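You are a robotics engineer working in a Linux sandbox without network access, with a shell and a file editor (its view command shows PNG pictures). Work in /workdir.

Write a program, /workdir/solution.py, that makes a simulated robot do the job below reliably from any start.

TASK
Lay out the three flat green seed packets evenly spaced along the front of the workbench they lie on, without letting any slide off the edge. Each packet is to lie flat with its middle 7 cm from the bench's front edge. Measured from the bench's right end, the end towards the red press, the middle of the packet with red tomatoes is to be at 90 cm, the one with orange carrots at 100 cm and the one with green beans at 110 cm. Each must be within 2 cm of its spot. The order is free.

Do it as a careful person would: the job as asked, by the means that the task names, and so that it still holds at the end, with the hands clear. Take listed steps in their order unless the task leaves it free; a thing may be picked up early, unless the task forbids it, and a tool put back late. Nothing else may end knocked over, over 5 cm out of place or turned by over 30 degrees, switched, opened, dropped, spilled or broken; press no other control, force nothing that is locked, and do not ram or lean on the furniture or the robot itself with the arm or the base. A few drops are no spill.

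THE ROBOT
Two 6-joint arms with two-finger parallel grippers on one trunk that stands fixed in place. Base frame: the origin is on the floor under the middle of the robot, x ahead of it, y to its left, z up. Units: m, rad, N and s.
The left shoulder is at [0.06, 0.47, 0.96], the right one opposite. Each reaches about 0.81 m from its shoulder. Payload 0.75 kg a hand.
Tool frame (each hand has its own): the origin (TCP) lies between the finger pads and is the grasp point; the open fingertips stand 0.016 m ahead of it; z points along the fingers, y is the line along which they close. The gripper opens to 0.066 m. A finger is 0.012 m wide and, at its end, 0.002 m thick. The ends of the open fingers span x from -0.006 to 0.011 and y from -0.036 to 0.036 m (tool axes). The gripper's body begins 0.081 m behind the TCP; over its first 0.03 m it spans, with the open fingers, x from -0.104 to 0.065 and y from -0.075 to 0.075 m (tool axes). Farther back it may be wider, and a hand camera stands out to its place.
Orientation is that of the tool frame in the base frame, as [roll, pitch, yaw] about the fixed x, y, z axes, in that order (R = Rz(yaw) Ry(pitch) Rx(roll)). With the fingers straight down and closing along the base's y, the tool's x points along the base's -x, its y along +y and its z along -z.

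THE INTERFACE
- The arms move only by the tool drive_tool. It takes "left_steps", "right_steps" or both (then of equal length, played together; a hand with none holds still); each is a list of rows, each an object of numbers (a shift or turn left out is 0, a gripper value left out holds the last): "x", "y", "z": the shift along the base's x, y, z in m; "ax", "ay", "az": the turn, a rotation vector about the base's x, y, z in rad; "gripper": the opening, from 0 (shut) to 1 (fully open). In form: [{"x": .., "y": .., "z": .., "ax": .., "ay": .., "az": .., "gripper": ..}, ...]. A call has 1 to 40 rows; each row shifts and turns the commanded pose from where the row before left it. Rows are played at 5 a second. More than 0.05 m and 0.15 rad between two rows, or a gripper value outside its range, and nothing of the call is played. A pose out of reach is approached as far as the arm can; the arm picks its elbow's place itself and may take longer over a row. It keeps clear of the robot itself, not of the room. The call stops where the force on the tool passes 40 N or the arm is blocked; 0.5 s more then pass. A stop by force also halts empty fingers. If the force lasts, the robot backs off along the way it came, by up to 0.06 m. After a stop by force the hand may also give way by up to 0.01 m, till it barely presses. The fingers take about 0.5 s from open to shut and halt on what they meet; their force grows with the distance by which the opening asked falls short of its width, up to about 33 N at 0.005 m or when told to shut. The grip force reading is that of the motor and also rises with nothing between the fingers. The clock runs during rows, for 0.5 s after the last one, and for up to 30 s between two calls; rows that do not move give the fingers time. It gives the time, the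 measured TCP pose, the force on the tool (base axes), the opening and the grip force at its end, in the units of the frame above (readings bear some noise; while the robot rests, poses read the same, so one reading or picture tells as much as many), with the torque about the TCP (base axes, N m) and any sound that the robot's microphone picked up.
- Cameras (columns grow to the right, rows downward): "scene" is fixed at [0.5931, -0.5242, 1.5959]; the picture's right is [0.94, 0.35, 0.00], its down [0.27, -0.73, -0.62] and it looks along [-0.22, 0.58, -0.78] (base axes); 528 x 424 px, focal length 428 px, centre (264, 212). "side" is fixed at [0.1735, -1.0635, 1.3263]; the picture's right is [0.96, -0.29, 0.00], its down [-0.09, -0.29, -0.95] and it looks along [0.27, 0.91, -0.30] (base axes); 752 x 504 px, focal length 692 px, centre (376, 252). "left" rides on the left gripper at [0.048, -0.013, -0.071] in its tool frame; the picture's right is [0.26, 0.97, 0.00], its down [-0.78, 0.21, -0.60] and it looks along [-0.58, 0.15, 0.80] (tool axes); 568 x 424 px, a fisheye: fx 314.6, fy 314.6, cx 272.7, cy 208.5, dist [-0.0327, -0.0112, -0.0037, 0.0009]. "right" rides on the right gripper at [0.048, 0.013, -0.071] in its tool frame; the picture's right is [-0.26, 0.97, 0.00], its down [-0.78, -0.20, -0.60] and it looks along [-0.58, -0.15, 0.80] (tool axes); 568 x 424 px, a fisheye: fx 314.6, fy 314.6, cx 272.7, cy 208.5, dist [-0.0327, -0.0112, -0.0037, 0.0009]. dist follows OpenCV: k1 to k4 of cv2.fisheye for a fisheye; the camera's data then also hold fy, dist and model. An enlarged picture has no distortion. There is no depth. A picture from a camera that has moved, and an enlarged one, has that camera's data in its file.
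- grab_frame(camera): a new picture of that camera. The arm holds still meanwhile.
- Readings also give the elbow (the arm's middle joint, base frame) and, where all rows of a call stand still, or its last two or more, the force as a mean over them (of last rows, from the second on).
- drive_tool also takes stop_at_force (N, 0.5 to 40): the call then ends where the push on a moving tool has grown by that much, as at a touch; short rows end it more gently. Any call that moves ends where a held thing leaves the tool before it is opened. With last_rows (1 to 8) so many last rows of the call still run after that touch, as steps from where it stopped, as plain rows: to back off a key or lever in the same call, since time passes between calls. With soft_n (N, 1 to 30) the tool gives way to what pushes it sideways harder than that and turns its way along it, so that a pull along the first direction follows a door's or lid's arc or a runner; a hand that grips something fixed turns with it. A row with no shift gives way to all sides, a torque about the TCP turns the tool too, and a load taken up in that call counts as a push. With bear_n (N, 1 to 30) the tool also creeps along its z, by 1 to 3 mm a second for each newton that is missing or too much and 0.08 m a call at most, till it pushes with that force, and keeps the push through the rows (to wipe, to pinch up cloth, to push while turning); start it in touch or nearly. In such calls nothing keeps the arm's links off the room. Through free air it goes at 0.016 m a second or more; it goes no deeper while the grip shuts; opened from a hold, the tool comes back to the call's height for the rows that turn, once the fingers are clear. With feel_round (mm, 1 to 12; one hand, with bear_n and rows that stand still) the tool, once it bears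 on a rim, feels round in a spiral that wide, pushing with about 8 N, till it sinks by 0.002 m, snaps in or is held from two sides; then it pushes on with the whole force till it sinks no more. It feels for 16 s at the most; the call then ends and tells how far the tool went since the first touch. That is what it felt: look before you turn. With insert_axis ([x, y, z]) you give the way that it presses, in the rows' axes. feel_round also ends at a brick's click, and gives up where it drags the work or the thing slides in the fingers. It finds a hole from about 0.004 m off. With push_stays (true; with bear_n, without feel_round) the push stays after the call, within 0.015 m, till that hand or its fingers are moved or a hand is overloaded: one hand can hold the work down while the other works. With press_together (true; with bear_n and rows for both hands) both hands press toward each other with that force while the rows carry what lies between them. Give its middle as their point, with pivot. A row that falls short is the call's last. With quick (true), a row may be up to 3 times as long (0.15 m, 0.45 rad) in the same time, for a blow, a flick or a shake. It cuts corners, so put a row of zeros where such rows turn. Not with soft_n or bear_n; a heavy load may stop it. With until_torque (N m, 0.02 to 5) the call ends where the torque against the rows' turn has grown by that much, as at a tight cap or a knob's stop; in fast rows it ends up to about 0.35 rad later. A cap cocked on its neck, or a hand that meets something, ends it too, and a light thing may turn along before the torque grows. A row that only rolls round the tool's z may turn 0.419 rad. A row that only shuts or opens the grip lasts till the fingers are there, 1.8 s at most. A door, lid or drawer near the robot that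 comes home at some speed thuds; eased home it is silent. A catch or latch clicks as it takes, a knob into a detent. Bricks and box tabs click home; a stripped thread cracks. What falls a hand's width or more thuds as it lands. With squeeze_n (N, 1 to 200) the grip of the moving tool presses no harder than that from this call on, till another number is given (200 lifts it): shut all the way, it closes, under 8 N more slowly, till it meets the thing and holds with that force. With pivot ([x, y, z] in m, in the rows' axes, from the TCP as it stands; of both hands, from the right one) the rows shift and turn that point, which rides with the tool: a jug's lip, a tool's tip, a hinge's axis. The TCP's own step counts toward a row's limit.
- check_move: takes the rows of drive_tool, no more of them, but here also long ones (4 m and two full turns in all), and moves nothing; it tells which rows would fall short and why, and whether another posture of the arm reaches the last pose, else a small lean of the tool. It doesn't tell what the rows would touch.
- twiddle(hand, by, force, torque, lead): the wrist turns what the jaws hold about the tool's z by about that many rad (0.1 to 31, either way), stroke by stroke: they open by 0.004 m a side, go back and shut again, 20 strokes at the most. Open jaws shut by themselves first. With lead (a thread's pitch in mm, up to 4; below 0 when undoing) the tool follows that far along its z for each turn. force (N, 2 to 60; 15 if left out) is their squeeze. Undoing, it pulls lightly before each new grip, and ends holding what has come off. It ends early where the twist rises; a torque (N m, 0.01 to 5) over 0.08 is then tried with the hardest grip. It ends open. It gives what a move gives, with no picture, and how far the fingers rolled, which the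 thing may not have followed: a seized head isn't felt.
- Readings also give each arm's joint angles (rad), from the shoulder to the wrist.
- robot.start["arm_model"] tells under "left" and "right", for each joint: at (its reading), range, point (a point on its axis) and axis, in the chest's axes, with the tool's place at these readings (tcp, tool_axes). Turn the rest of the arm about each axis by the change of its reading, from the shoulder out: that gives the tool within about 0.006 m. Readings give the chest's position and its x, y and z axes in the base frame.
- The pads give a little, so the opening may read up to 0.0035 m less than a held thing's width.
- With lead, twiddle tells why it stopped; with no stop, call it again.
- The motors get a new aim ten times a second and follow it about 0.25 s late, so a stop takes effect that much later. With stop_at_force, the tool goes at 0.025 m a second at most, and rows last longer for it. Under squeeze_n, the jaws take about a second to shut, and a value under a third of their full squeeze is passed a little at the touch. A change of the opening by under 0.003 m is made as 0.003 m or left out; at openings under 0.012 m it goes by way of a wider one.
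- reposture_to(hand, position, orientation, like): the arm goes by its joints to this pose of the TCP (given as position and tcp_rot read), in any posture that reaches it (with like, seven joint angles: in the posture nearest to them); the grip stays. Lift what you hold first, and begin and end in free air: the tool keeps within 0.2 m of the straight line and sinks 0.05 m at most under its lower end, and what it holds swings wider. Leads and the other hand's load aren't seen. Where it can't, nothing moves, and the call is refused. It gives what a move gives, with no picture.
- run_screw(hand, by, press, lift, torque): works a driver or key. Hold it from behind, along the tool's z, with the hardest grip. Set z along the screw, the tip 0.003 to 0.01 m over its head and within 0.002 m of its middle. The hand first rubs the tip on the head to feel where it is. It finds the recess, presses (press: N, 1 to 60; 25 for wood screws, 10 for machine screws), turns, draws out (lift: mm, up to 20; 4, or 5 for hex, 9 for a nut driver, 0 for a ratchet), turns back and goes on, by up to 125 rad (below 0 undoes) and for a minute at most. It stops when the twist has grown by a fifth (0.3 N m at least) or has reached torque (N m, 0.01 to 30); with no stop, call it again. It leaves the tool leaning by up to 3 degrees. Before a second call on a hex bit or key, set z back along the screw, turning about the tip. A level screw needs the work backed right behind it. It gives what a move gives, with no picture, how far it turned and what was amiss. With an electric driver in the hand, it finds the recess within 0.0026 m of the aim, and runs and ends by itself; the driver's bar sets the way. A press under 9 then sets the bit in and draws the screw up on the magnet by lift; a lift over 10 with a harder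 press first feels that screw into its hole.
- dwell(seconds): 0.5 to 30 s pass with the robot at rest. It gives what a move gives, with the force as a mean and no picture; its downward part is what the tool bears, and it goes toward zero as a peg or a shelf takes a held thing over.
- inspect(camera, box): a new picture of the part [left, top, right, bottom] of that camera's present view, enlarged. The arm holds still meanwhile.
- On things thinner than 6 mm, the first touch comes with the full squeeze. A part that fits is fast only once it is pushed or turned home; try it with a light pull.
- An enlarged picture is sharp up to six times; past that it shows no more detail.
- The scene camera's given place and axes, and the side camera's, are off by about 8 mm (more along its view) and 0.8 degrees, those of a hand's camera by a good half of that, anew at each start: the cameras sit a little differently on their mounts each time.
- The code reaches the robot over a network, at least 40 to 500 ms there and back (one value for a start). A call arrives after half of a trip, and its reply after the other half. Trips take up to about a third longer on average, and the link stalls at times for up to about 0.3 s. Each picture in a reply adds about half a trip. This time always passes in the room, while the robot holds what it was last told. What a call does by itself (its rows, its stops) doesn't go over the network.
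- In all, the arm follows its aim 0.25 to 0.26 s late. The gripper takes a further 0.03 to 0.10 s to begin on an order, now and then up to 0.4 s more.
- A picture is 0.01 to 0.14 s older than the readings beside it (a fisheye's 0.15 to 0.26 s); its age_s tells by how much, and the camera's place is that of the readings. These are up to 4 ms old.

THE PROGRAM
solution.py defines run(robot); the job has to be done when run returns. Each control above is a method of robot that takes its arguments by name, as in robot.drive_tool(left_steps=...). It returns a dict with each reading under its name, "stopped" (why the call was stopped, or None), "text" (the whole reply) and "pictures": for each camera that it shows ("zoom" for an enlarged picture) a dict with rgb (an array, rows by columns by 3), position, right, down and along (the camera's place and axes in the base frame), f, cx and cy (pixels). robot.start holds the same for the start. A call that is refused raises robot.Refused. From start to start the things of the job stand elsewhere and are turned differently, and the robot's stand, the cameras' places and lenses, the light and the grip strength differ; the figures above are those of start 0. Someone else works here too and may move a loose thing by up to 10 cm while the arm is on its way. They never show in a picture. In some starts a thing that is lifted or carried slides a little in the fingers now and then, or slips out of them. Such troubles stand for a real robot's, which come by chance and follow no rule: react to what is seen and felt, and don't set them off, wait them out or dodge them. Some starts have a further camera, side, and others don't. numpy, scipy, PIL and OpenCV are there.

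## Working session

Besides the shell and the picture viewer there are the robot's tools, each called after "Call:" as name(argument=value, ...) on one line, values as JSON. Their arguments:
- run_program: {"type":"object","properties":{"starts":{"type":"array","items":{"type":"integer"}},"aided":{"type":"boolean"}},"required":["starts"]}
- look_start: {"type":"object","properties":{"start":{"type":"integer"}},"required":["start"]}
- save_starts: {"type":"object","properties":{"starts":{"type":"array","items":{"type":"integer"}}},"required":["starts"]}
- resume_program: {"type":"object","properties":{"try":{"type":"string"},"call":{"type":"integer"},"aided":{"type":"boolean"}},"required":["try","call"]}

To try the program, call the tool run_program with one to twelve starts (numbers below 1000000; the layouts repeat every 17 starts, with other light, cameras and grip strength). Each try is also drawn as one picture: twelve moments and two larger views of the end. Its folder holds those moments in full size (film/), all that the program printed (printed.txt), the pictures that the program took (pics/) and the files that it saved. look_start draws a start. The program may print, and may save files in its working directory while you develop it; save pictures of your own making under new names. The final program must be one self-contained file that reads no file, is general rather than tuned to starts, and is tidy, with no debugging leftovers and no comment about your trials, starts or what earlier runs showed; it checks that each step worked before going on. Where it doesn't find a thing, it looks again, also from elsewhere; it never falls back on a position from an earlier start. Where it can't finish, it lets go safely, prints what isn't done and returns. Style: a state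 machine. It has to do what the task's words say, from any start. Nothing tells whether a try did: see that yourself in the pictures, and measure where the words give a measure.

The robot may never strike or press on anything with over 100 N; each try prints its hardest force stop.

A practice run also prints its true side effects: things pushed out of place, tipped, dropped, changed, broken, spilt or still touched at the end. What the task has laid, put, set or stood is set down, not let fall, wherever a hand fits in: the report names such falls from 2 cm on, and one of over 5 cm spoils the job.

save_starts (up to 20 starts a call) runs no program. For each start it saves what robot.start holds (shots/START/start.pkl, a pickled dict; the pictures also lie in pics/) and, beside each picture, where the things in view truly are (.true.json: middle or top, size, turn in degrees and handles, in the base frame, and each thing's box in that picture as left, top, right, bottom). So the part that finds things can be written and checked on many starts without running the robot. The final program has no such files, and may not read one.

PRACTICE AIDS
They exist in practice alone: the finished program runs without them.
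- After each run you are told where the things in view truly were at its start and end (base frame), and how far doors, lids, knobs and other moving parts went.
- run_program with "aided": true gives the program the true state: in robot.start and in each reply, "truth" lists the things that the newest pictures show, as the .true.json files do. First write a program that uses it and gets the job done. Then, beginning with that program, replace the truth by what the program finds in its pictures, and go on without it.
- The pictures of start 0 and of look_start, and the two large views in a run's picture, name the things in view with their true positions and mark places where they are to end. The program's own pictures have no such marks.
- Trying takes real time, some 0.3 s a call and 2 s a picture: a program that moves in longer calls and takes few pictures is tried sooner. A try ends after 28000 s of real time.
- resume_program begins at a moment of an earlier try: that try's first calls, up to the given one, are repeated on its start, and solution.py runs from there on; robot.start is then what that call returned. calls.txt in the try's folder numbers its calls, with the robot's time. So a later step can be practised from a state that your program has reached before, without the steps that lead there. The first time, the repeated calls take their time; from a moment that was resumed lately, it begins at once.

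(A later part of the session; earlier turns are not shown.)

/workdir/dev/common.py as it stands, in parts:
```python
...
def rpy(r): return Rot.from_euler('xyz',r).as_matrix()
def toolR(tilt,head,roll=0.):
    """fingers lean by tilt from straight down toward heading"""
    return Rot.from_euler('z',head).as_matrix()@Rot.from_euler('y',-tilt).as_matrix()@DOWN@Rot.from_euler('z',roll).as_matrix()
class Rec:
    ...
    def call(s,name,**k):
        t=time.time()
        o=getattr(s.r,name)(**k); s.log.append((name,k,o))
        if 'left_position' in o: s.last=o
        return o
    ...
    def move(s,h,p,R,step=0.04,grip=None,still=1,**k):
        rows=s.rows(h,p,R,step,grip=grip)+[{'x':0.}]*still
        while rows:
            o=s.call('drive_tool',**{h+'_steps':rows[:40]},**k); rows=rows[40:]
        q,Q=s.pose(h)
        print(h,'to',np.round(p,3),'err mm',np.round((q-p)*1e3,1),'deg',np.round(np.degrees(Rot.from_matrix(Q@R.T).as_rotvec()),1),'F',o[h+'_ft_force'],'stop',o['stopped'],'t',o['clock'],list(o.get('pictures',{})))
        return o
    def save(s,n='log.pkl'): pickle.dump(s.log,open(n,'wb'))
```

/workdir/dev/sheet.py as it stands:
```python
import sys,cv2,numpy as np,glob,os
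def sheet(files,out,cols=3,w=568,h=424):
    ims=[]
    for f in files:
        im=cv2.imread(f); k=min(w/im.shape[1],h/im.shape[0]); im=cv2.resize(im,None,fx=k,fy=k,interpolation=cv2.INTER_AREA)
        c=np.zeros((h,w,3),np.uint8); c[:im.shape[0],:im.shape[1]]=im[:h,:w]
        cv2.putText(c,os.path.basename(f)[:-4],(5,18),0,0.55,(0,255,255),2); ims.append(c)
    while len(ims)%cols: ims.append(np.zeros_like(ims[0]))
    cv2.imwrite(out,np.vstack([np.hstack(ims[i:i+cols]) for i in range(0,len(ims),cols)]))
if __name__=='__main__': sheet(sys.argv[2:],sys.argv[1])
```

```bash
cd /workdir; grep -v -E '^(left_|right_|chest|clock)' runs/004_start0/printed.txt | cut -c1-220; grep -E '^right_(position|mean|ft_force)' runs/004_start0/printed.txt; python3 dev/sheet.py /tmp/s.png $(ls runs/004_start0/pics/*.png | grep -v -E '000_|scene' | head -12)
```

```text
left to [0.42 0.27 0.96] err mm [ 0.1 -1.5 -3.6] deg [ 0.3  1.  -0.6] F [11.4, -9.1, 0.3] stop None t 2.2 []
left to [0.533 0.271 0.907] err mm [-5.8  1.1 -1. ] deg [-0.1  0.6 -0.6] F [-14.0, 5.2, 1.6] stop None t 3.9 []
   0 [0.529, 0.2716, 0.9049] [0.533  0.2712 0.9044] [-7.6, 2.8, 3.7] None 5.7 None
   1 [0.5301, 0.2712, 0.9037] [0.533  0.2712 0.9014] [-3.7, 2.4, 5.3] None 7.0 None
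   2 [0.531, 0.2712, 0.903] [0.533  0.2712 0.8984] [-1.3, 0.6, 5.6] None 8.2 None
   3 [0.5314, 0.2712, 0.9005] [0.533  0.2712 0.8954] [0.6, -0.5, 6.0] None 9.5 None
   4 [0.532, 0.2708, 0.8977] [0.533  0.2712 0.8924] [4.2, -2.6, 6.6] None 10.8 None
   5 [0.5322, 0.2707, 0.8953] [0.533  0.2712 0.8894] [4.0, -1.9, 7.1] None 12.1 None
   6 [0.5324, 0.2707, 0.8925] [0.533  0.2712 0.8864] [2.9, -2.2, 6.5] None 13.3 None
   7 [0.532, 0.2711, 0.8891] [0.533  0.2712 0.8834] [4.2, -1.9, 5.8] None 14.6 None
   8 [0.5325, 0.271, 0.8851] [0.533  0.2712 0.8804] [1.7, -1.1, 5.9] None 15.9 None
   9 [0.533, 0.2707, 0.8843] [0.533  0.2712 0.8774] [4.2, -1.9, 7.5] None 17.1 None
   10 [0.5338, 0.2702, 0.8841] [0.533  0.2712 0.8744] [2.3, -1.1, 9.5] None 18.4 None
   11 [0.5348, 0.2698, 0.8843] [0.533  0.2712 0.8714] [0.5, -2.1, 10.9] None 19.7 None
[([0.547, -0.035, 0.861], -90.0, 0), ([0.562, -0.239, 0.861], -90.0, 0), ([0.54, 0.269, 0.861], -90.0, 0)]
left to [0.536 0.236 0.871] err mm [ 1.6  4.4 11.6] deg [-0.8 -1.  -0.3] F [-10.7, 9.8, 8.6] stop None t 21.9 []
   drag [0.5378, 0.2406, 0.883] [0.5362 0.2362 0.8714] [-10.7, 9.8, 8.6] None 21.9 None
[([0.547, -0.035, 0.861], -90.0, 0), ([0.562, -0.239, 0.861], -90.0, 0), ([0.544, 0.241, 0.861], -90.0, 0)]
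left to [0.539 0.201 0.871] err mm [ 1.4  4.4 10.7] deg [-0.7 -1.  -0.4] F [-10.0, 10.7, 8.8] stop None t 23.9 []
   drag [0.5409, 0.2056, 0.8821] [0.5395 0.2012 0.8714] [-10.0, 10.7, 8.8] None 23.9 None
[([0.547, -0.035, 0.861], -90.0, 0), ([0.562, -0.239, 0.861], -90.0, 0), ([0.548, 0.206, 0.861], -90.0, 0)]
left to [0.543 0.166 0.871] err mm [ 1.8  3.7 10.1] deg [-0.8 -0.9 -0.4] F [-11.6, 12.5, 9.4] stop None t 25.8 []
   drag [0.5445, 0.1699, 0.8815] [0.5427 0.1662 0.8714] [-11.6, 12.5, 9.4] None 25.8 None
[([0.547, -0.035, 0.861], -90.0, 0), ([0.562, -0.239, 0.861], -90.0, 0), ([0.552, 0.171, 0.861], -90.0, 0)]
left to [0.546 0.131 0.871] err mm [1.7 4.  9.7] deg [-0.4 -0.9 -0.5] F [-11.5, 13.5, 6.3] stop None t 27.9 []
   drag [0.5477, 0.1352, 0.8811] [0.546  0.1312 0.8714] [-11.5, 13.5, 6.3] None 27.9 None
[([0.547, -0.035, 0.861], -90.0, 0), ([0.562, -0.239, 0.861], -90.0, 0), ([0.556, 0.137, 0.861], -90.0, 0)]
left to [0.546 0.131 0.911] err mm [ -4.4   3.5 -25.2] deg [ 1.3  2.  -0.3] F [0.4, 1.7, -8.5] stop None t 30.0 []
left to [0.35 0.3  1.  ] err mm [ 1.1 -4.3  1.5] deg [-0.2  0.3 -0.6] F [9.5, -9.6, -0.3] stop None t 32.3 []
[([0.547, -0.035, 0.861], -90.0, 0), ([0.562, -0.239, 0.861], -90.0, 0), ([0.549, 0.137, 0.861], -90.0, 0)]
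right to [ 0.42  -0.035  0.96 ] err mm [-2.1 -5.  -0.2] deg [-0.2  0.2  0.4] F [-7.5, -15.5, -0.1] stop None t 34.7 []
right to [ 0.543 -0.035  0.907] err mm [-4.7 -2.1 -1.9] deg [-0.1  0.1  0.5] F [-16.3, -18.4, 0.1] stop None t 36.4 []
right joints allow a turn about the tool's z of: [1.92, -4.189]
stopped in row 6 (right hand): the force on the tool changed by as much as was asked; the commanded pose now lies on the row's line, as far along as the tool got
right joints allow a turn about the tool's z of: [1.92, -4.189]
right hand out of reach, approached as far as the arm can: row 7 (row 7: joint 2 at its end (1 is at the shoulder); short by 0.001 m and 0.0 rad)
right joints allow a turn about the tool's z of: [1.92, -4.014]
[([0.549, -0.028, 0.861], -90.0, 0), ([0.562, -0.239, 0.861], -90.0, 0), ([0.549, 0.137, 0.861], -90.0, 0)]
   up [0.5462, 0.0162, 0.8832] [ 0.5428 -0.035   0.9074] [-7.4, -9.7, -0.1] None 44.0 None
   back [0.3892, 0.0163, 0.9117] [ 0.5428 -0.035   0.9074] [9.5, 21.0, -3.6] None 45.6 None
[([0.505, -0.033, 0.861], -88.0, 0), ([0.562, -0.239, 0.861], -90.0, 0), ([0.549, 0.137, 0.861], -90.0, 0)]
right_position: [0.5394, -0.0356, 0.8978]
right_ft_force: [-12.6, -14.5, -3.1]
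right_position: [0.5398, -0.0357, 0.8966]
right_ft_force: [5.9, 8.3, 3.7]
right_mean force: [4.05, 5.51, 1.92]
right_position: [0.5466, 0.0155, 0.882]
right_ft_force: [-9.5, -15.7, 3.7]
```

View /tmp/s.png

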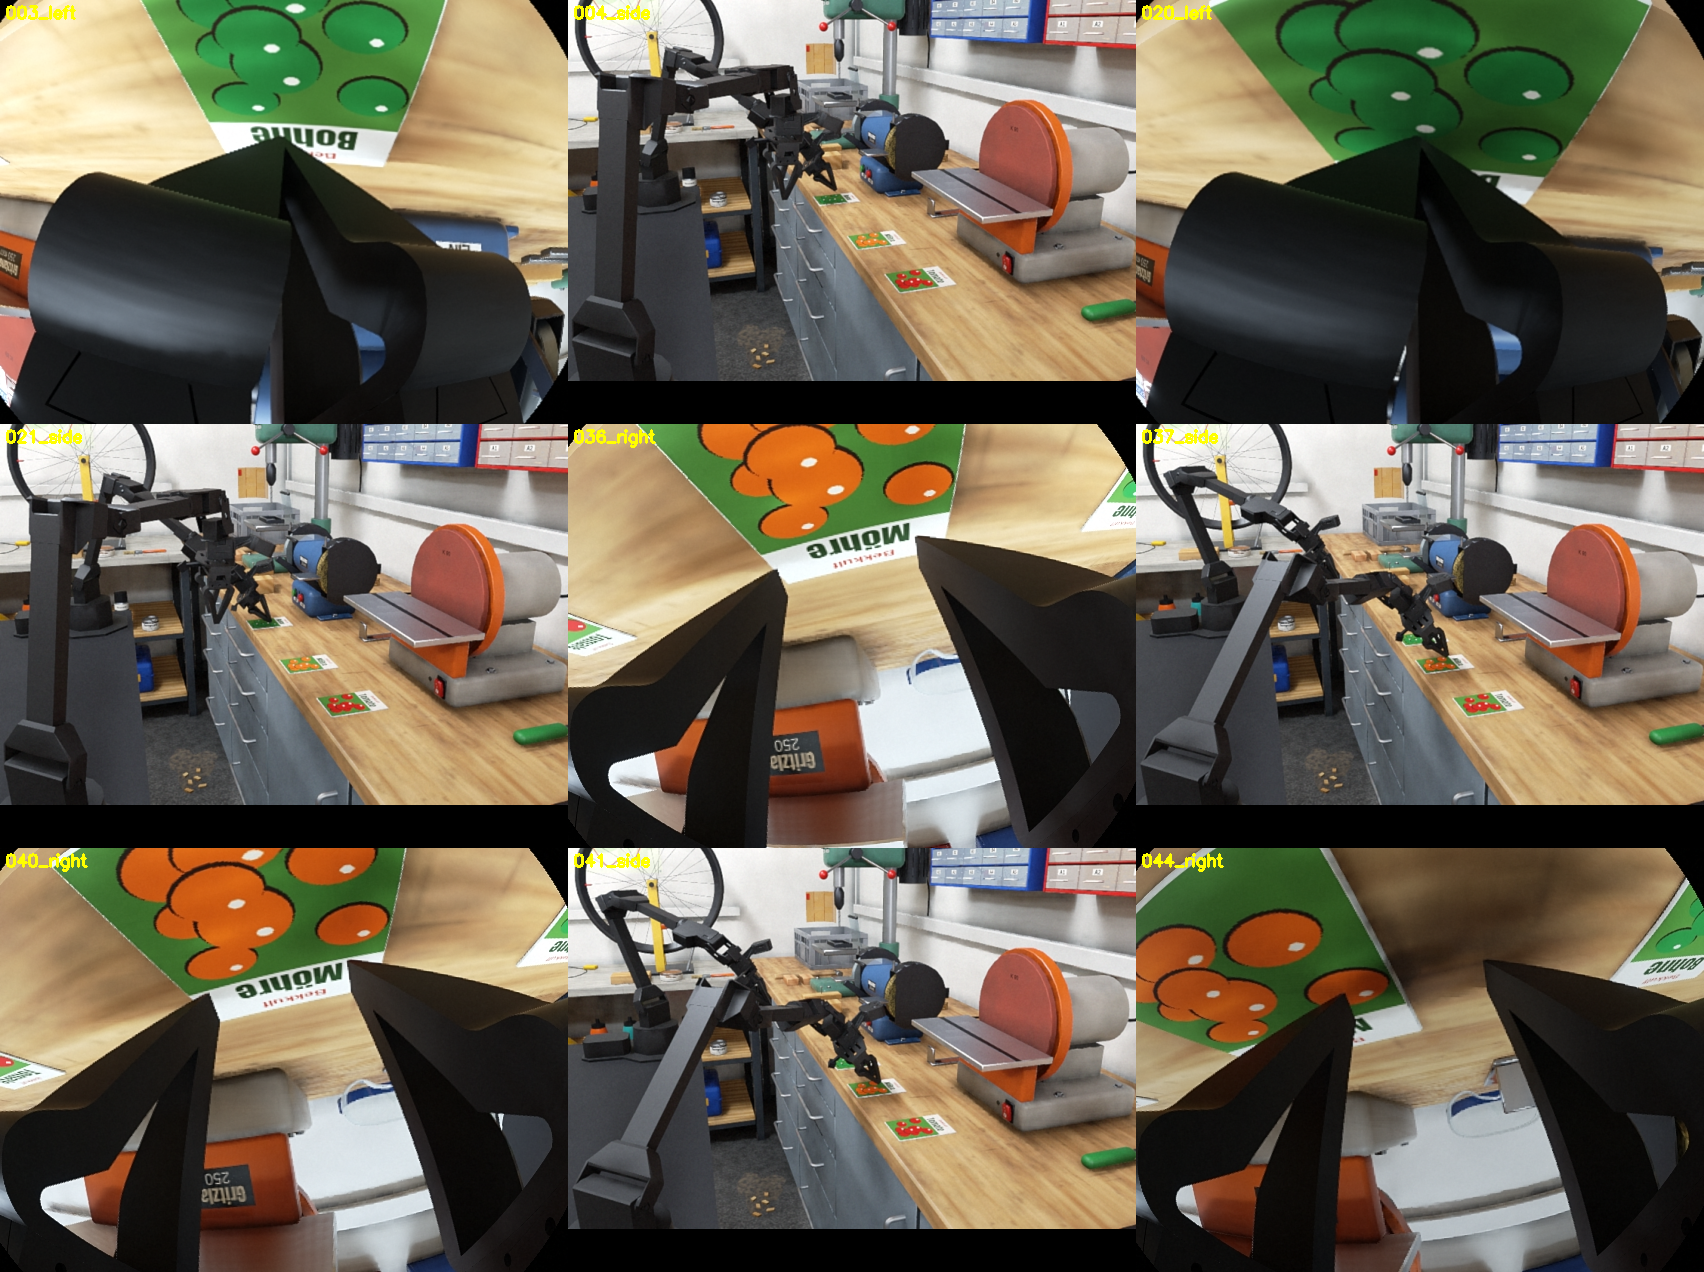

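```bash
cd /workdir; cat > dev/kin.py <<'E'
import numpy as np
from scipy.spatial.transform import Rotation as Rot
class Kin:
    J=[0,1,3,4,5,6]
    def __init__(s,start,h):
        m=start['arm_model'][h]; C=np.array(start['chest position'])
        s.at=np.array(m['at'])[s.J]; s.pt=np.array(m['point'])[s.J]+C
        a=np.array(m['axis'])[s.J]; s.ax=a/np.linalg.norm(a,axis=1,keepdims=True)
        s.rng=np.array(m['range'])[s.J]; s.tcp=np.array(m['tcp'])+C
        u,_,v=np.linalg.svd(np.array(m['tool_axes']).T); s.R=u@v
    def fk(s,q):
        R=np.eye(3); t=np.zeros(3); P=[];A=[]
        for p,a,d in zip(s.pt,s.ax,q-s.at):
            P.append(R@p+t); A.append(R@a)
            r=Rot.from_rotvec(a*d).as_matrix(); t=R@(p-r@p)+t; R=R@r
        x=R@s.tcp+t; P=np.array(P);A=np.array(A)
        s.P=P
        return x,R@s.R,np.vstack([np.cross(A,x-P).T,A.T])
    def ik(s,p,R,q):
        q=np.array(q,float)
        for _ in range(100):
            x,Q,J=s.fk(q); e=np.r_[p-x,0.2*Rot.from_matrix(R@Q.T).as_rotvec()]
            if np.linalg.norm(e)<1e-6: break
            J=J*np.array([1,1,1,.2,.2,.2])[:,None]
            d=np.linalg.solve(J.T@J+1e-4*np.eye(6),J.T@e)
            q=np.clip(q+d*min(1,.3/np.abs(d).max()),s.rng[:,0],s.rng[:,1])
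        return q,np.linalg.norm(e)
E
cat > /tmp/a.py <<'E'
import sys; sys.path.insert(0,'dev')
from kin import *; from common import *
np.set_printoptions(precision=3,suppress=True,linewidth=200)
for run in ['003_start0','004_start0']:
    L=pickle.load(open(f'runs/{run}/log.pkl','rb')); st=L[0][2]
    for h in('left','right'):
        K=Kin(st,h); p=np.array(st[h+'_position']); R=rpy(st[h+'_tcp_rot']); q0=K.at
        print(run,h)
        for n,k,o in L[1:]:
            if n!='drive_tool' or h+'_steps' not in k: continue
            if 'stop_at_force' in k: break
            for r in k[h+'_steps']:
                p=p+[r.get(a,0) for a in 'xyz']; R=Rot.from_rotvec([r.get(a,0) for a in('ax','ay','az')]).as_matrix()@R
            q=np.array(o[h+'_joint angles'])[K.J]; x,Q,J=K.fk(q)
            qc,e=K.ik(p,R,q); F=np.r_[o[h+'_ft_force'],o[h+'_ft_torque']]
            print('dq',np.round(np.degrees(q-q0),1),'lag',np.round(np.degrees(qc-q),2),'tau',np.round(J.T@F,2),'fk mm',np.round((x-o[h+'_position'])*1e3,1)); q0=q
E
python3 /tmp/a.py
```

```text
003_start0 left
dq [-30.5 -21.5  -0.2   0.4  22.4 -30.3] lag [ 0.1  -1.31  0.56 -0.28 -0.67 -0.11] tau [ 0.24  2.09  2.04  0.06 -0.18  0.08] fk mm [-0.3 -0.  -0.7]
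dq [19.6  8.4 -4.1 -0.1 -5.7 19.4] lag [ 0.37  0.65 -0.25 -0.15 -0.33  0.33] tau [-0.47  1.62  5.4  -0.22  3.07 -0.09] fk mm [-0.1  0.4  0. ]
dq [ 17.8  21.1 -28.   -0.3   6.6  17.7] lag [ 0.03  0.29  0.19  0.2  -0.13  0.06] tau [-0.16  2.71  6.38  0.04  4.04 -0.1 ] fk mm [-0.1  0.4  0.3]
dq [  5.6  22.5 -38.8  -0.2  13.7   5.3] lag [ 4.92  1.74  3.26  0.44 -4.68  5.29] tau [-0.05  2.12  0.7   0.12 -1.34 -0.11] fk mm [-0.3  0.4  0.5]
003_start0 right
dq [  0.5  16.6 -42.1  -0.   24.8   0.5] lag [ 0.2  -0.21  1.01  0.04 -0.56  0.34] tau [-0.57  3.16  5.8  -0.15  4.7  -0.07] fk mm [ 0.1 -0.4  0.1]
dq [-18.4 -29.1  44.    0.3 -13.6 -18.2] lag [-0.1  -1.63  1.33 -0.26 -0.7  -0.14] tau [ 0.5  -0.54 -4.86  0.23 -2.88  0.02] fk mm [0.3 0.2 0.1]
dq [-31.7 -11.   11.4   0.4  -0.5 -31.6] lag [ 0.33 -1.41  1.58 -0.69 -1.11  0.17] tau [-0.08  0.11 -3.78 -0.09 -2.42  0.06] fk mm [-0.2  0.3  0.4]
dq [-32.4   7.5  -8.8   0.2   0.7 -32.3] lag [ 0.43 -0.17  1.04 -0.94 -1.25  0.15] tau [0.39 0.71 4.33 0.11 2.24 0.02] fk mm [0.  0.1 0. ]
dq [-19.8  28.8 -40.4   0.1  12.2 -19.6] lag [ 0.23 -1.85  3.87 -1.02 -3.04 -0.23] tau [0.38 2.94 6.   0.01 4.46 0.04] fk mm [ 0.   0.4 -0.2]
dq [ -3.5   6.7   8.3   0.  -15.8  24.2] lag [ 0.28  0.01  1.11 -1.   -1.26  0.8 ] tau [ 0.24 -3.33 -2.4   0.15 -0.23 -0.05] fk mm [ 0.1  0.3 -0.1]
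dq [23.4 -9.3 14.4 -8.6 11.3 -6. ] lag [ 0.74 -2.33  1.6  -1.38 -1.02  0.2 ] tau [ 0.24 -0.17 -5.12 -0.13 -4.48 -0.01] fk mm [0.4 0.1 0. ]
004_start0 left
dq [ -6.8 -14.4  38.9 -26.1 -60.8  -3.7] lag [ 0.16 -0.66  0.4  -2.35 -0.32  2.64] tau [ 0.79  0.16 -4.25 -0.13 -1.96  0.07] fk mm [-0.5  0.2 -0.3]
dq [ -9.7  20.4 -15.7  11.3  -7.8 -17.4] lag [ 0.16  0.74 -1.1  -2.88  0.03  3.13] tau [ 0.32  0.23  4.53  0.09  2.27 -0.06] fk mm [-0.2  0.3 -0.2]
dq [ 0.   0.4 -0.1 -0.2 -0.5  0.1] lag [ 0.16  0.67 -0.8  -3.22  0.06  3.6 ] tau [ 0.07 -1.03  1.68  0.12  1.16  0.06] fk mm [-0.6  0.1 -0.3]
dq [ 0.   0.2 -0.1 -0.5 -0.5  0.5] lag [ 0.16  0.77 -0.51 -3.36  0.09  3.77] tau [-0.51 -2.08 -0.15  0.03  0.44  0.08] fk mm [ 0.  -0.3  0.7]
dq [ 0.   0.3  0.1 -0.6 -0.4  0.8] lag [ 0.16  0.82 -0.45 -3.37  0.01  3.63] tau [-0.15 -2.4  -1.23  0.   -0.07  0.06] fk mm [-0.6 -0.3 -0.9]
dq [ 0.   0.3  0.  -0.4 -0.4  0.4] lag [ 0.16  0.87 -0.28 -3.66 -0.07  3.93] tau [-0.03 -2.72 -2.07  0.04 -0.43  0.1 ] fk mm [-0.3 -0.6 -0. ]
dq [-0.1  0.4  0.1 -0.9 -0.7  0.8] lag [ 0.28  0.81 -0.23 -3.53  0.14  3.88] tau [ 0.27 -3.34 -3.72 -0.   -1.2   0.08] fk mm [0.2 0.4 0.1]
dq [ 0.   0.3  0.2 -0.5 -0.4  0.6] lag [ 0.28  0.88 -0.24 -3.8   0.07  4.06] tau [-0.03 -3.54 -3.71 -0.03 -1.12  0.08] fk mm [-0.2  0.5 -0.3]
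dq [ 0.   0.3  0.1 -0.7 -0.4  0.7] lag [ 0.28  0.88 -0.2  -3.95  0.    4.23] tau [ 0.31 -3.23 -3.22  0.02 -0.98  0.08] fk mm [-0.3  0.6 -0.3]
dq [ 0.   0.4  0.3 -1.3 -0.6  1.3] lag [ 0.28  0.84 -0.34 -3.53  0.17  3.83] tau [-0.06 -2.93 -3.3  -0.06 -0.98  0.04] fk mm [-0.1  0.5 -0.7]
dq [ 0.   0.5  0.  -0.7 -0.5  0.8] lag [ 0.28  0.74 -0.2  -3.81  0.17  4.02] tau [ 0.01 -2.81 -2.45  0.03 -0.61  0.1 ] fk mm [-0.   0.2  0.2]
dq [ 0.   0.1  0.1 -0.9 -0.5  0.8] lag [ 0.28  0.99 -0.18 -3.94  0.23  4.28] tau [-0.1  -3.82 -3.91 -0.06 -1.14  0.06] fk mm [0.  0.2 0.5]
dq [ 0.   0.1  0.1 -1.  -0.5  1.1] lag [ 0.28  1.25 -0.16 -4.09  0.3   4.35] tau [-0.08 -4.67 -3.91 -0.08 -1.05  0.04] fk mm [-0.3  0.4  0.2]
dq [ 0.   0.2  0.  -1.3 -0.5  1.3] lag [ 0.28  1.45 -0.03 -4.    0.32  4.33] tau [ 0.78 -5.34 -4.03 -0.12 -1.17 -0.04] fk mm [-0.2  0.5 -0.4]
dq [ 3.7  2.5 -3.9 -7.5  2.9 10.2] lag [ 0.93  1.63 -0.79 -2.37  0.83  2.98] tau [-2.17 -3.7   1.34 -0.08  1.16  0.02] fk mm [-0.1  1.1 -0.9]
dq [ 4.1  3.1 -5.2 -3.4  3.5  5.9] lag [ 0.72  1.61 -0.97 -0.96  1.    1.62] tau [-2.39 -3.97  1.12 -0.14  1.26  0.  ] fk mm [-0.5  0.  -0.4]
dq [ 3.6  3.6 -6.3 -0.5  3.9  2.8] lag [ 0.65  1.46 -0.84 -0.54  0.99  1.09] tau [-2.43 -4.27  1.51 -0.14  1.61 -0.  ] fk mm [0.  0.  0.1]
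dq [ 3.3  3.9 -6.9  0.4  4.3  1.2] lag [ 0.57  1.44 -0.95 -0.06  0.83  0.79] tau [-2.5  -2.6   2.61 -0.26  2.06 -0.17] fk mm [0.  0.2 0. ]
dq [ 0.4 -0.4 -2.   6.2  5.  -6.1] lag [ 0.17 -1.79 -1.12 -0.42  0.72  0.27] tau [-0.79  4.68  3.09  0.19  0.63 -0.03] fk mm [-0.1  0.3  0.1]
dq [ -1.  -54.9  47.2   5.    4.3  -6.6] lag [-0.17 -0.52  0.78 -0.94 -0.11  1.  ] tau [ 1.29  0.33 -3.66 -0.12 -2.54 -0.06] fk mm [0.1 0.2 0.1]
004_start0 right
dq [ 10.7  16.5  -0.7 -40.7 -30.6  26.7] lag [ 0.09  1.01 -1.69  0.04  0.62  0.09] tau [-2.6   0.37  4.36  0.57  3.67  0.06] fk mm [ 0.   0.5 -0. ]
dq [-10.9  18.4 -22.3   4.2  -3.8 -12.7] lag [-0.17  1.36 -2.95  0.26  1.45 -0.58] tau [-1.86  1.43  5.34  0.53  4.57 -0.02] fk mm [-0.4  0.4 -0.5]
```

```bash
cd /workdir; cat > /tmp/a.py <<'E'
import sys; sys.path.insert(0,'dev')
from kin import *; from common import *
np.set_printoptions(precision=2,suppress=True,linewidth=200)
st=pickle.load(open('shots/0/start.pkl','rb'))
KR=Kin(st,'right');KL=Kin(st,'left')
for x,z,t in((.38,1.10,.45),(.45,1.05,.3),(.50,1.05,.45),(.5,1.0,.3)):
  for y in(0,-.05,-.25,-.45,-.65,-.85,-.92):
    az=np.arctan2(y+.47,x-.06)
    q,e=KR.ik(np.array([x,y,z]),toolR(t,az*.5),[az,.3,1.3,0,1,0]); print(x,y,z,t,q,round(e,4))
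print('press')
for K,sy,nm in((KR,-.47,'R'),(KL,.47,'L')):
  for x in(.55,.6,.65):
    for t in(.5,.6,.7,.8,.9,1.0):
      ok=[]
      for y in np.arange(-.5,.5,.01):
        az=np.arctan2(y-sy,x-.06); R=toolR(t,az)
        q,e=K.ik(np.array([x,y,.85])-R@[.011,0,.016],R,[az*(1 if nm=='R' else -1),.8,1.0,0,1,0])
        if e<1e-3 and q[2]>.35: ok.append(y)
      print(nm,x,t,np.array([min(ok),max(ok)]) if ok else None)
E
python3 /tmp/a.py
```

```text
0.38 0 1.1 0.45 [ 1.06  0.56  0.68 -0.24  1.52  0.53] 0.0
0.38 -0.05 1.1 0.45 [ 1.    0.34  1.03 -0.23  1.38  0.54] 0.0
0.38 -0.25 1.1 0.45 [ 0.69 -0.17  1.7  -0.18  1.2   0.41] 0.0
0.38 -0.45 1.1 0.45 [ 0.07 -0.41  1.91 -0.02  1.19  0.04] 0.0
0.38 -0.65 1.1 0.45 [-0.59 -0.25  1.77  0.15  1.2  -0.36] 0.0
0.38 -0.85 1.1 0.45 [-0.96  0.22  1.22  0.23  1.31 -0.54] 0.0
0.38 -0.92 1.1 0.45 [-1.04  0.46  0.84  0.23  1.45 -0.54] 0.0
0.45 0 1.05 0.3 [ 0.92  0.95  0.1  -0.14  1.8   0.43] 0.018
0.45 -0.05 1.05 0.3 [ 0.87  0.66  0.65 -0.13  1.57  0.44] 0.0
0.45 -0.25 1.05 0.3 [ 0.55  0.11  1.5  -0.09  1.25  0.31] 0.0
0.45 -0.45 1.05 0.3 [ 0.06 -0.09  1.74 -0.01  1.19  0.03] 0.0
0.45 -0.65 1.05 0.3 [-0.47  0.04  1.58  0.08  1.23 -0.27] 0.0
0.45 -0.85 1.05 0.3 [-0.82  0.49  0.93  0.12  1.45 -0.43] 0.0
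0.45 -0.92 1.05 0.3 [-0.9   0.86  0.27  0.14  1.73 -0.43] 0.0042
0.5 0 1.05 0.45 [ 0.88  0.98  0.1  -0.19  1.64  0.41] 0.0193
0.5 -0.05 1.05 0.45 [ 0.82  0.7   0.6  -0.19  1.43  0.43] 0.0
0.5 -0.25 1.05 0.45 [ 0.51  0.17  1.46 -0.14  1.09  0.32] 0.0
0.5 -0.45 1.05 0.45 [ 0.05 -0.01  1.69 -0.01  1.02  0.03] 0.0
0.5 -0.65 1.05 0.45 [-0.43  0.11  1.54  0.12  1.06 -0.27] 0.0
0.5 -0.85 1.05 0.45 [-0.77  0.53  0.9   0.18  1.3  -0.43] 0.0
0.5 -0.92 1.05 0.45 [-0.86  0.98  0.08  0.19  1.67 -0.4 ] 0.0069
0.5 0 1.0 0.3 [ 0.86  1.05  0.1  -0.13  1.69  0.41] 0.0254
0.5 -0.05 1.0 0.3 [ 0.8   0.84  0.47 -0.12  1.55  0.41] 0.0
0.5 -0.25 1.0 0.3 [ 0.49  0.27  1.44 -0.08  1.14  0.29] 0.0
0.5 -0.45 1.0 0.3 [ 0.05  0.1   1.68 -0.01  1.06  0.03] 0.0
0.5 -0.65 1.0 0.3 [-0.42  0.21  1.52  0.07  1.11 -0.24] 0.0
0.5 -0.85 1.0 0.3 [-0.75  0.64  0.84  0.12  1.38 -0.4 ] 0.0
0.5 -0.92 1.0 0.3 [-0.84  1.04  0.1   0.12  1.71 -0.4 ] 0.0143
press
R 0.55 0.5 [-0.5   0.01]
R 0.55 0.6 [-0.5   0.04]
R 0.55 0.7 [-0.5   0.07]
R 0.55 0.8 [-0.5   0.09]
R 0.55 0.9 [-0.5   0.11]
R 0.55 1.0 [-0.5   0.13]
R 0.6 0.5 [-0.5  -0.04]
R 0.6 0.6 [-0.5  -0.01]
R 0.6 0.7 [-0.5   0.02]
R 0.6 0.8 [-0.5   0.04]
R 0.6 0.9 [-0.5   0.07]
R 0.6 1.0 [-0.5   0.08]
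R 0.65 0.5 [-0.5  -0.11]
R 0.65 0.6 [-0.5  -0.08]
R 0.65 0.7 [-0.5  -0.04]
R 0.65 0.8 [-0.5  -0.01]
R 0.65 0.9 [-0.5   0.01]
R 0.65 1.0 [-0.5   0.03]
L 0.55 0.5 [-0.01  0.49]
L 0.55 0.6 [-0.04  0.49]
L 0.55 0.7 [-0.07  0.49]
L 0.55 0.8 [-0.09  0.49]
L 0.55 0.9 [-0.11  0.49]
L 0.55 1.0 [-0.13  0.49]
L 0.6 0.5 [0.04 0.49]
L 0.6 0.6 [0.01 0.49]
L 0.6 0.7 [-0.02  0.49]
L 0.6 0.8 [-0.04  0.49]
L 0.6 0.9 [-0.07  0.49]
L 0.6 1.0 [-0.08  0.49]
L 0.65 0.5 [0.11 0.49]
L 0.65 0.6 [0.08 0.49]
L 0.65 0.7 [0.04 0.49]
L 0.65 0.8 [0.01 0.49]
L 0.65 0.9 [-0.01  0.49]
L 0.65 1.0 [-0.03  0.49]
```

```bash
cd /workdir; cat > dev/exp3.py <<'E'
def run(robot):
    s=Rec(robot)
    def look(h,x,y,z,t,k=0.5):
        az=np.arctan2(y-(0.47 if h=='left' else -0.47),x-.06)
        s.move(h,[x,y,z],toolR(t,az*k),still=3); s.call('grab_frame',camera=h)
    try:
        s.move('left',[0.33,0.45,1.10],toolR(.45,0))
        for y in(-0.05,-0.25,-0.45,-0.65,-0.85): look('right',0.38,y,1.10,.45)
        for y in(-0.85,-0.65,-0.45,-0.25,-0.08): look('right',0.47,y,1.04,.3)
        s.move('right',[0.33,-0.45,1.10],toolR(.45,0))
        s.call('grab_frame',camera='scene')
        for y in(0.45,0.25,0.05): look('left',0.38,y,1.10,.45)
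        for y in(0.1,0.3): look('left',0.44,y,1.0,.3)
    finally:
        s.save()
E
cat dev/common.py dev/exp3.py > solution.py
```

```text
(no output)
```

Call:
run_program(starts=[0,2,3], aided=true)

```text
start 0: the program ran to its end; ended at 43 s after 33 calls; force stops 0; side effects: none; picture: runs/005_start0/film.png
truly, at the start (base frame, m): seed packet middle [0.547, -0.035, 0.861], turned -90.0 degrees; machine bench top [0.55, 0.03, 0.86], turned -90.0 degrees; seed packet middle [0.562, -0.239, 0.861], turned -90.0 degrees; seed packet middle [0.537, 0.27, 0.861], turned -90.0 degrees; wire wheel shield middle [0.617, 0.2, 1.105], turned to -0.0 degrees (shut 0.0, open 80.0); bench grinder stop button middle [0.648, 0.32, 0.91], slid to -0.0 (shut 0.0, open 0.003); bench grinder start button middle [0.648, 0.38, 0.91], slid to -0.0 (shut 0.0, open 0.003); wire wheel middle [0.73, 0.2, 1.01], turned to 0.0 degrees (shut 0.0, open 360.0); grinding wheel shield middle [0.662, 0.5, 1.159], turned to 80.0 degrees (shut 0.0, open 80.0); disc sander power switch middle [0.723, -0.28, 0.889], turned to -9.0 degrees (shut -9.0, open 9.0)
truly, at the end (base frame, m): seed packet middle [0.547, -0.035, 0.861], turned -90.0 degrees; machine bench top [0.55, 0.03, 0.86], turned -90.0 degrees; seed packet middle [0.562, -0.239, 0.861], turned -90.0 degrees; seed packet middle [0.537, 0.27, 0.861], turned -90.0 degrees; bench grinder stop button middle [0.648, 0.32, 0.91], slid to -0.0 (shut 0.0, open 0.003); wire wheel shield middle [0.617, 0.2, 1.105], turned to -0.0 degrees (shut 0.0, open 80.0); bench grinder start button middle [0.648, 0.38, 0.91], slid to -0.0 (shut 0.0, open 0.003); wire wheel middle [0.73, 0.2, 1.01], turned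 to 0.0 degrees (shut 0.0, open 360.0); grinding wheel shield middle [0.662, 0.5, 1.159], turned to 80.0 degrees (shut 0.0, open 80.0); grinding wheel middle [0.73, 0.5, 1.01], turned to 0.0 degrees (shut 0.0, open 360.0); machine bench top middle drawer middle [0.685, 0.435, 0.737], slid to 0.0 (shut 0.0, open 0.424); nail middle [0.59, 0.65, 0.95], slid to 0.0 (shut 0.0, open 0.023); nailed joint middle [0.59, 0.65, 0.893], turned -90.0 degrees; arbor press ram middle [0.69, -0.69, 1.096], slid to -0.0 (shut 0.0, open 0.067); angle bracket middle [0.807, 0.07, 0.883], turned 0.0 degrees
truly, parts that move: wire wheel shield turns from 0 (shut) to 80 (open) degrees: -0 at the start, -0 to -0 on the way, -0 at the end; bench grinder stop button slides from 0 (shut) to 3 (open) mm: -0 at the start, -0 to -0 on the way, -0 at the end; bench grinder start button slides from 0 (shut) to 3 (open) mm: -0 at the start, -0 to -0 on the way, -0 at the end; wire wheel turns from 0 (shut) to 360 (open) degrees: 0 at the start, 0 to 0 on the way, 0 at the end; grinding wheel shield turns from 0 (shut) to 80 (open) degrees: 80 at the start, 80 to 80 on the way, 80 at the end; disc sander power switch turns from -9 (shut) to 9 (open) degrees: -9 at the start, -9 to -9 on the way, -9 at the end; nail slides from 0 (shut) to 23 (open) mm: 0 at the start, 0 to 0 on the way, 0 at the end; grinding wheel turns from 0 (shut) to 360 (open) degrees: 0 at the start, 0 to 0 on the way, 0 at the end
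left to [0.33 0.45 1.1 ] err mm [ 1.7 -0.7  4. ] deg [-0.7  0.4 -0.4] F [9.1, -2.8, 9.1] stop None t 2.2 []
right to [ 0.38 -0.05  1.1 ] err mm [-1.3 -2.7  0.6] deg [0.1 0.7 0.1] F [-8.8, -15.9, -7.0] stop None t 4.7 []
right to [ 0.38 -0.25  1.1 ] err mm [ 2.2  3.4 -4.8] deg [-0.4  1.2  0.2] F [11.7, 10.6, 7.1] stop None t 7.2 []
right to [ 0.38 -0.45  1.1 ] err mm [2.8 0.5 0.7] deg [0.8 1.  0.6] F [12.5, 1.8, 7.2] stop None t 9.8 []
right to [ 0.38 -0.65  1.1 ] err mm [-1.2  1.5  3.7] deg [ 0.6 -0.3  0.7] F [-7.6, 7.7, -7.6] stop None t 12.4 []
right to [ 0.38 -0.85  1.1 ] err mm [0.6 0.4 2.4] deg [ 1.1 -0.4  0.4] F [-9.4, 15.5, -9.1] stop None t 15.0 []
right to [ 0.47 -0.85  1.04] err mm [-1.9 -0.2  1. ] deg [ 1.1 -0.2  0.5] F [-18.6, 17.3, -10.8] stop None t 17.1 []
right to [ 0.47 -0.65  1.04] err mm [ 1.6 -0.7 -8.7] deg [1.8 1.3 0.2] F [17.1, -7.7, 4.3] stop None t 19.6 []
right to [ 0.47 -0.45  1.04] err mm [ 0.6 -0.2 -6.5] deg [0.9 1.6 0.3] F [14.9, -0.5, 3.0] stop None t 22.2 []
right to [ 0.47 -0.25  1.04] err mm [-2.1 -1.8  3.1] deg [0.5 0.1 0.2] F [-13.8, -9.7, -6.6] stop None t 24.7 []
right to [ 0.47 -0.08  1.04] err mm [ 0.3 -1.9 -0.1] deg [0.6 0.5 0.4] F [-18.8, -19.5, -9.8] stop None t 27.4 []
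right to [ 0.33 -0.45  1.1 ] err mm [3.6 2.1 3. ] deg [0.7 0.4 0.4] F [11.4, 3.9, 5.0] stop None t 30.7 []
left to [0.38 0.45 1.1 ] err mm [-3.6 -0.4  1.6] deg [-0.7  0.2 -0.2] F [-10.3, -1.4, -7.2] stop None t 32.6 []
left to [0.38 0.25 1.1 ] err mm [-1.2  1.9  2.4] deg [-0.4 -0.  -0.3] F [-9.1, 9.7, -9.3] stop None t 35.1 []
left to [0.38 0.05 1.1 ] err mm [-1.5  1.2  0.1] deg [ 0.1  0.  -0.2] F [-10.2, 19.9, -11.7] stop None t 37.7 []
left to [0.44 0.1  1.  ] err mm [-1.4 -1.2  3.9] deg [-0.5 -0.2 -0.1] F [1.0, -2.9, 6.5] stop None t 40.0 []
left to [0.44 0.3  1.  ] err mm [ 0.4 -2.3 -6.3] deg [ 0.1  1.  -0.4] F [14.6, -10.1, 4.6] stop None t 42.7 []

start 2: the program ran to its end; ended at 38 s after 33 calls; force stops 0; side effects: none; picture: runs/005_start2/film.png
truly, at the start (base frame, m): seed packet middle [0.581, -0.009, 0.861], turned -90.0 degrees; machine bench top [0.55, 0.08, 0.86], turned -90.0 degrees; seed packet middle [0.562, -0.217, 0.861], turned -90.0 degrees; seed packet middle [0.526, 0.337, 0.861], turned -90.0 degrees; wire wheel shield middle [0.617, 0.25, 1.105], turned to -0.0 degrees (shut 0.0, open 80.0); disc sander power switch middle [0.723, -0.23, 0.889], turned to -9.0 degrees (shut -9.0, open 9.0); wire wheel middle [0.73, 0.25, 1.01], turned to 0.0 degrees (shut 0.0, open 360.0); bench grinder stop button middle [0.648, 0.37, 0.91], slid to -0.0 (shut 0.0, open 0.003); sanding disc middle [0.78, -0.14, 1.05], turned to 0.0 degrees (shut 0.0, open 360.0)
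truly, at the end (base frame, m): seed packet middle [0.581, -0.009, 0.861], turned -90.0 degrees; machine bench top [0.55, 0.08, 0.86], turned -90.0 degrees; seed packet middle [0.562, -0.217, 0.861], turned -90.0 degrees; seed packet middle [0.526, 0.337, 0.861], turned -90.0 degrees; wire wheel shield middle [0.617, 0.25, 1.105], turned to -0.0 degrees (shut 0.0, open 80.0); bench grinder stop button middle [0.648, 0.37, 0.91], slid to -0.0 (shut 0.0, open 0.003); wire wheel middle [0.73, 0.25, 1.01], turned to 0.0 degrees (shut 0.0, open 360.0); grinding wheel shield middle [0.662, 0.55, 1.159], turned to 80.0 degrees (shut 0.0, open 80.0); angle bracket middle [0.77, 0.133, 0.883], turned 0.0 degrees; grinding wheel middle [0.73, 0.55, 1.01], turned to 0.0 degrees (shut 0.0, open 360.0); machine bench top middle drawer middle [0.685, 0.485, 0.737], slid to 0.0 (shut 0.0, open 0.424); arbor press ram middle [0.69, -0.64, 1.096], slid to -0.0 (shut 0.0, open 0.067); nail middle [0.59, 0.7, 0.95], slid to 0.0 (shut 0.0, open 0.023); nailed joint middle [0.59, 0.7, 0.893], turned -90.0 degrees
truly, parts that move: wire wheel shield turns from 0 (shut) to 80 (open) degrees: -0 at the start, -0 to -0 on the way, -0 at the end; disc sander power switch turns from -9 (shut) to 9 (open) degrees: -9 at the start, -9 to -9 on the way, -9 at the end; wire wheel turns from 0 (shut) to 360 (open) degrees: 0 at the start, 0 to 0 on the way, 0 at the end; bench grinder stop button slides from 0 (shut) to 3 (open) mm: -0 at the start, -0 to -0 on the way, -0 at the end; sanding disc turns from 0 (shut) to 360 (open) degrees: 0 at the start, 0 to 0 on the way, 0 at the end; grinding wheel shield turns from 0 (shut) to 80 (open) degrees: 80 at the start, 80 to 80 on the way, 80 at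 the end; bench grinder start button slides from 0 (shut) to 3 (open) mm: -0 at the start, -0 to -0 on the way, -0 at the end; grinding wheel turns from 0 (shut) to 360 (open) degrees: 0 at the start, 0 to 0 on the way, 0 at the end
left to [0.33 0.45 1.1 ] err mm [1.4 2.6 1.1] deg [-0.6  0.6 -0.6] F [8.4, -2.8, 7.9] stop None t 2.2 []
right to [ 0.38 -0.05  1.1 ] err mm [-0.9 -2.2  3.4] deg [0.3 0.6 0.1] F [-10.4, -16.1, -8.1] stop None t 4.5 []
right to [ 0.38 -0.25  1.1 ] err mm [ 1.3 -1.3 -3. ] deg [-0.2  1.1  0.6] F [11.2, 11.0, 7.2] stop None t 6.8 []
right to [ 0.38 -0.45  1.1 ] err mm [ 2.  -1.2 -0.8] deg [0.8 0.7 0.6] F [13.5, 0.7, 5.5] stop None t 9.1 []
right to [ 0.38 -0.65  1.1 ] err mm [-1.8 -0.2  4.1] deg [ 0.8 -0.5  0.5] F [-8.7, 8.5, -9.2] stop None t 11.3 []
right to [ 0.38 -0.85  1.1 ] err mm [0.9 3.6 4.5] deg [ 1.  -0.6  0.7] F [-10.3, 16.3, -11.1] stop None t 13.6 []
right to [ 0.47 -0.85  1.04] err mm [-2.4  0.6  4.2] deg [ 1.1 -0.7  0.5] F [-19.0, 19.8, -10.9] stop None t 15.4 []
right to [ 0.47 -0.65  1.04] err mm [ 1.8 -1.2 -9.1] deg [1.9 1.2 0.1] F [16.5, -9.4, 4.5] stop None t 17.6 []
right to [ 0.47 -0.45  1.04] err mm [ 1.4 -0.3 -5.3] deg [0.9 1.4 0.1] F [17.1, -0.7, 4.4] stop None t 19.9 []
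right to [ 0.47 -0.25  1.04] err mm [-1.1  0.2  4.4] deg [0.9 0.  0.2] F [-13.7, -9.2, -7.5] stop None t 22.2 []
right to [ 0.47 -0.08  1.04] err mm [0.8 2.6 2. ] deg [0.6 0.4 0.4] F [-19.6, -22.3, -11.8] stop None t 24.4 []
right to [ 0.33 -0.45  1.1 ] err mm [5.2 3.7 5.5] deg [0.7 0.4 0.5] F [11.8, 3.2, 6.2] stop None t 27.5 []
left to [0.38 0.45 1.1 ] err mm [-2.8  2.   2.8] deg [-0.6  0.5 -0.2] F [-10.5, -1.7, -7.2] stop None t 29.1 []
left to [0.38 0.25 1.1 ] err mm [-1.4  2.3  3.7] deg [-0.5  0.3 -0.3] F [-8.4, 8.1, -9.6] stop None t 31.4 []
left to [0.38 0.05 1.1 ] err mm [-2.5  4.1 -0.5] deg [-0.   0.5 -0.4] F [-10.8, 18.5, -11.4] stop None t 33.6 []
left to [0.44 0.1  1.  ] err mm [-1.4  0.2  3.9] deg [-0.6  0.1 -0.4] F [2.5, -4.3, 7.2] stop None t 35.7 []
left to [0.44 0.3  1.  ] err mm [ 0.4 -0.5 -4.5] deg [-0.   1.2 -0.3] F [14.1, -8.2, 2.8] stop None t 37.9 []

start 3: the program ran to its end; ended at 45 s after 33 calls; force stops 0; side effects: none; picture: runs/005_start3/film.png
truly, at the start (base frame, m): seed packet middle [0.628, -0.117, 0.861], turned -90.0 degrees; machine bench top [0.6, -0.02, 0.86], turned -90.0 degrees; seed packet middle [0.583, -0.347, 0.861], turned -90.0 degrees; seed packet middle [0.592, 0.212, 0.861], turned -90.0 degrees; wire wheel shield middle [0.667, 0.15, 1.105], turned to -0.0 degrees (shut 0.0, open 80.0); bench grinder stop button middle [0.698, 0.27, 0.91], slid to -0.0 (shut 0.0, open 0.003); wire wheel middle [0.78, 0.15, 1.01], turned to 0.0 degrees (shut 0.0, open 360.0); bench grinder start button middle [0.698, 0.33, 0.91], slid to -0.0 (shut 0.0, open 0.003)
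truly, at the end (base frame, m): seed packet middle [0.628, -0.117, 0.861], turned -90.0 degrees; machine bench top [0.6, -0.02, 0.86], turned -90.0 degrees; seed packet middle [0.583, -0.347, 0.861], turned -90.0 degrees; seed packet middle [0.592, 0.212, 0.861], turned -90.0 degrees; bench grinder stop button middle [0.698, 0.27, 0.91], slid to -0.0 (shut 0.0, open 0.003); bench grinder start button middle [0.698, 0.33, 0.91], slid to -0.0 (shut 0.0, open 0.003); wire wheel shield middle [0.667, 0.15, 1.105], turned to -0.0 degrees (shut 0.0, open 80.0); grinding wheel shield middle [0.712, 0.45, 1.159], turned to 80.0 degrees (shut 0.0, open 80.0); wire wheel middle [0.78, 0.15, 1.01], turned to 0.0 degrees (shut 0.0, open 360.0); grinding wheel middle [0.78, 0.45, 1.01], turned to 0.0 degrees (shut 0.0, open 360.0); nailed joint middle [0.64, 0.6, 0.893], turned -90.0 degrees; machine bench top middle drawer middle [0.735, 0.385, 0.737], slid to 0.0 (shut 0.0, open 0.424)
truly, parts that move: wire wheel shield turns from 0 (shut) to 80 (open) degrees: -0 at the start, -0 to -0 on the way, -0 at the end; bench grinder stop button slides from 0 (shut) to 3 (open) mm: -0 at the start, -0 to -0 on the way, -0 at the end; wire wheel turns from 0 (shut) to 360 (open) degrees: 0 at the start, 0 to 0 on the way, 0 at the end; bench grinder start button slides from 0 (shut) to 3 (open) mm: -0 at the start, -0 to -0 on the way, -0 at the end; grinding wheel shield turns from 0 (shut) to 80 (open) degrees: 80 at the start, 80 to 80 on the way, 80 at the end; disc sander power switch turns from -9 (shut) to 9 (open) degrees: -9 at the start, -9 to -9 on the way, -9 at the end; sanding disc turns from 0 (shut) to 360 (open) degrees: 0 at the start, 0 to 0 on the way, 0 at the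 end; arbor press ram slides from 0 (shut) to 67 (open) mm: -0 at the start, -0 to -0 on the way, -0 at the end
left to [0.33 0.45 1.1 ] err mm [ 3.9 -0.9  8.5] deg [-0.7  0.4 -0.4] F [11.0, -2.6, 10.6] stop None t 2.9 []
right to [ 0.38 -0.05  1.1 ] err mm [-1.1 -1.2 -1.4] deg [0.1 0.5 0.2] F [-3.1, -5.3, 0.1] stop None t 5.4 []
right to [ 0.38 -0.25  1.1 ] err mm [ 2.7  2.4 -2.2] deg [-0.3  1.2  0.4] F [10.0, 11.0, 7.0] stop None t 8.0 []
right to [ 0.38 -0.45  1.1 ] err mm [2.7 2.5 0.2] deg [0.6 0.6 0.5] F [11.3, 3.3, 6.7] stop None t 10.6 []
right to [ 0.38 -0.65  1.1 ] err mm [-1.5  2.1  1.7] deg [ 0.6 -0.2  0.7] F [-9.0, 7.5, -9.4] stop None t 13.2 []
right to [ 0.38 -0.85  1.1 ] err mm [-1.   0.6  1.4] deg [ 0.8 -0.3  0.5] F [-9.4, 15.8, -10.3] stop None t 15.9 []
right to [ 0.47 -0.85  1.04] err mm [-4.9 -2.7 -0.5] deg [ 1.1 -0.4  0.5] F [-10.3, 9.2, -3.3] stop None t 18.1 []
right to [ 0.47 -0.65  1.04] err mm [ -1.3  -2.1 -10.3] deg [1.4 1.4 0.3] F [16.1, -9.4, 5.2] stop None t 20.7 []
right to [ 0.47 -0.45  1.04] err mm [-1.1 -4.1 -7.8] deg [0.9 1.4 0.3] F [14.2, 0.6, 3.1] stop None t 23.3 []
right to [ 0.47 -0.25  1.04] err mm [-4.7 -3.3 -0.4] deg [0.7 0.3 0.3] F [-12.8, -9.7, -7.0] stop None t 26.0 []
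right to [ 0.47 -0.08  1.04] err mm [-2.1 -0.8 -3.9] deg [0.3 0.4 0.3] F [-18.2, -19.6, -10.5] stop None t 28.6 []
right to [ 0.33 -0.45  1.1 ] err mm [4.1 4.7 5.2] deg [0.3 0.3 0.8] F [10.6, 2.5, 5.8] stop None t 32.0 []
left to [0.38 0.45 1.1 ] err mm [-5.2 -1.   6.7] deg [-0.9  0.3 -0.2] F [-11.4, 0.1, -7.9] stop None t 34.0 []
left to [0.38 0.25 1.1 ] err mm [-1.5  1.3  6.8] deg [-0.7  0.2 -0.2] F [-8.6, 8.4, -10.3] stop None t 36.7 []
left to [0.38 0.05 1.1 ] err mm [0.8 1.8 1.4] deg [-0.5  0.2 -0.5] F [-11.0, 21.6, -13.2] stop None t 39.3 []
left to [0.44 0.1  1.  ] err mm [-0.2 -0.7  8.6] deg [-1.  -0.2 -0.5] F [2.2, -2.6, 7.4] stop None t 41.7 []
left to [0.44 0.3  1.  ] err mm [ 2.5 -1.1 -5.3] deg [-0.3  1.5 -0.4] F [14.5, -6.8, 1.5] stop None t 44.3 []
```

```bash
cd /workdir; python3 dev/sheet.py /tmp/s.png $(ls runs/005_start2/pics/*.png | grep -v -E '000_|scene' | sed -n '1p;3p;4p;5p;6p;8p;10p;12p;13p')
```

```text
(no output)
```

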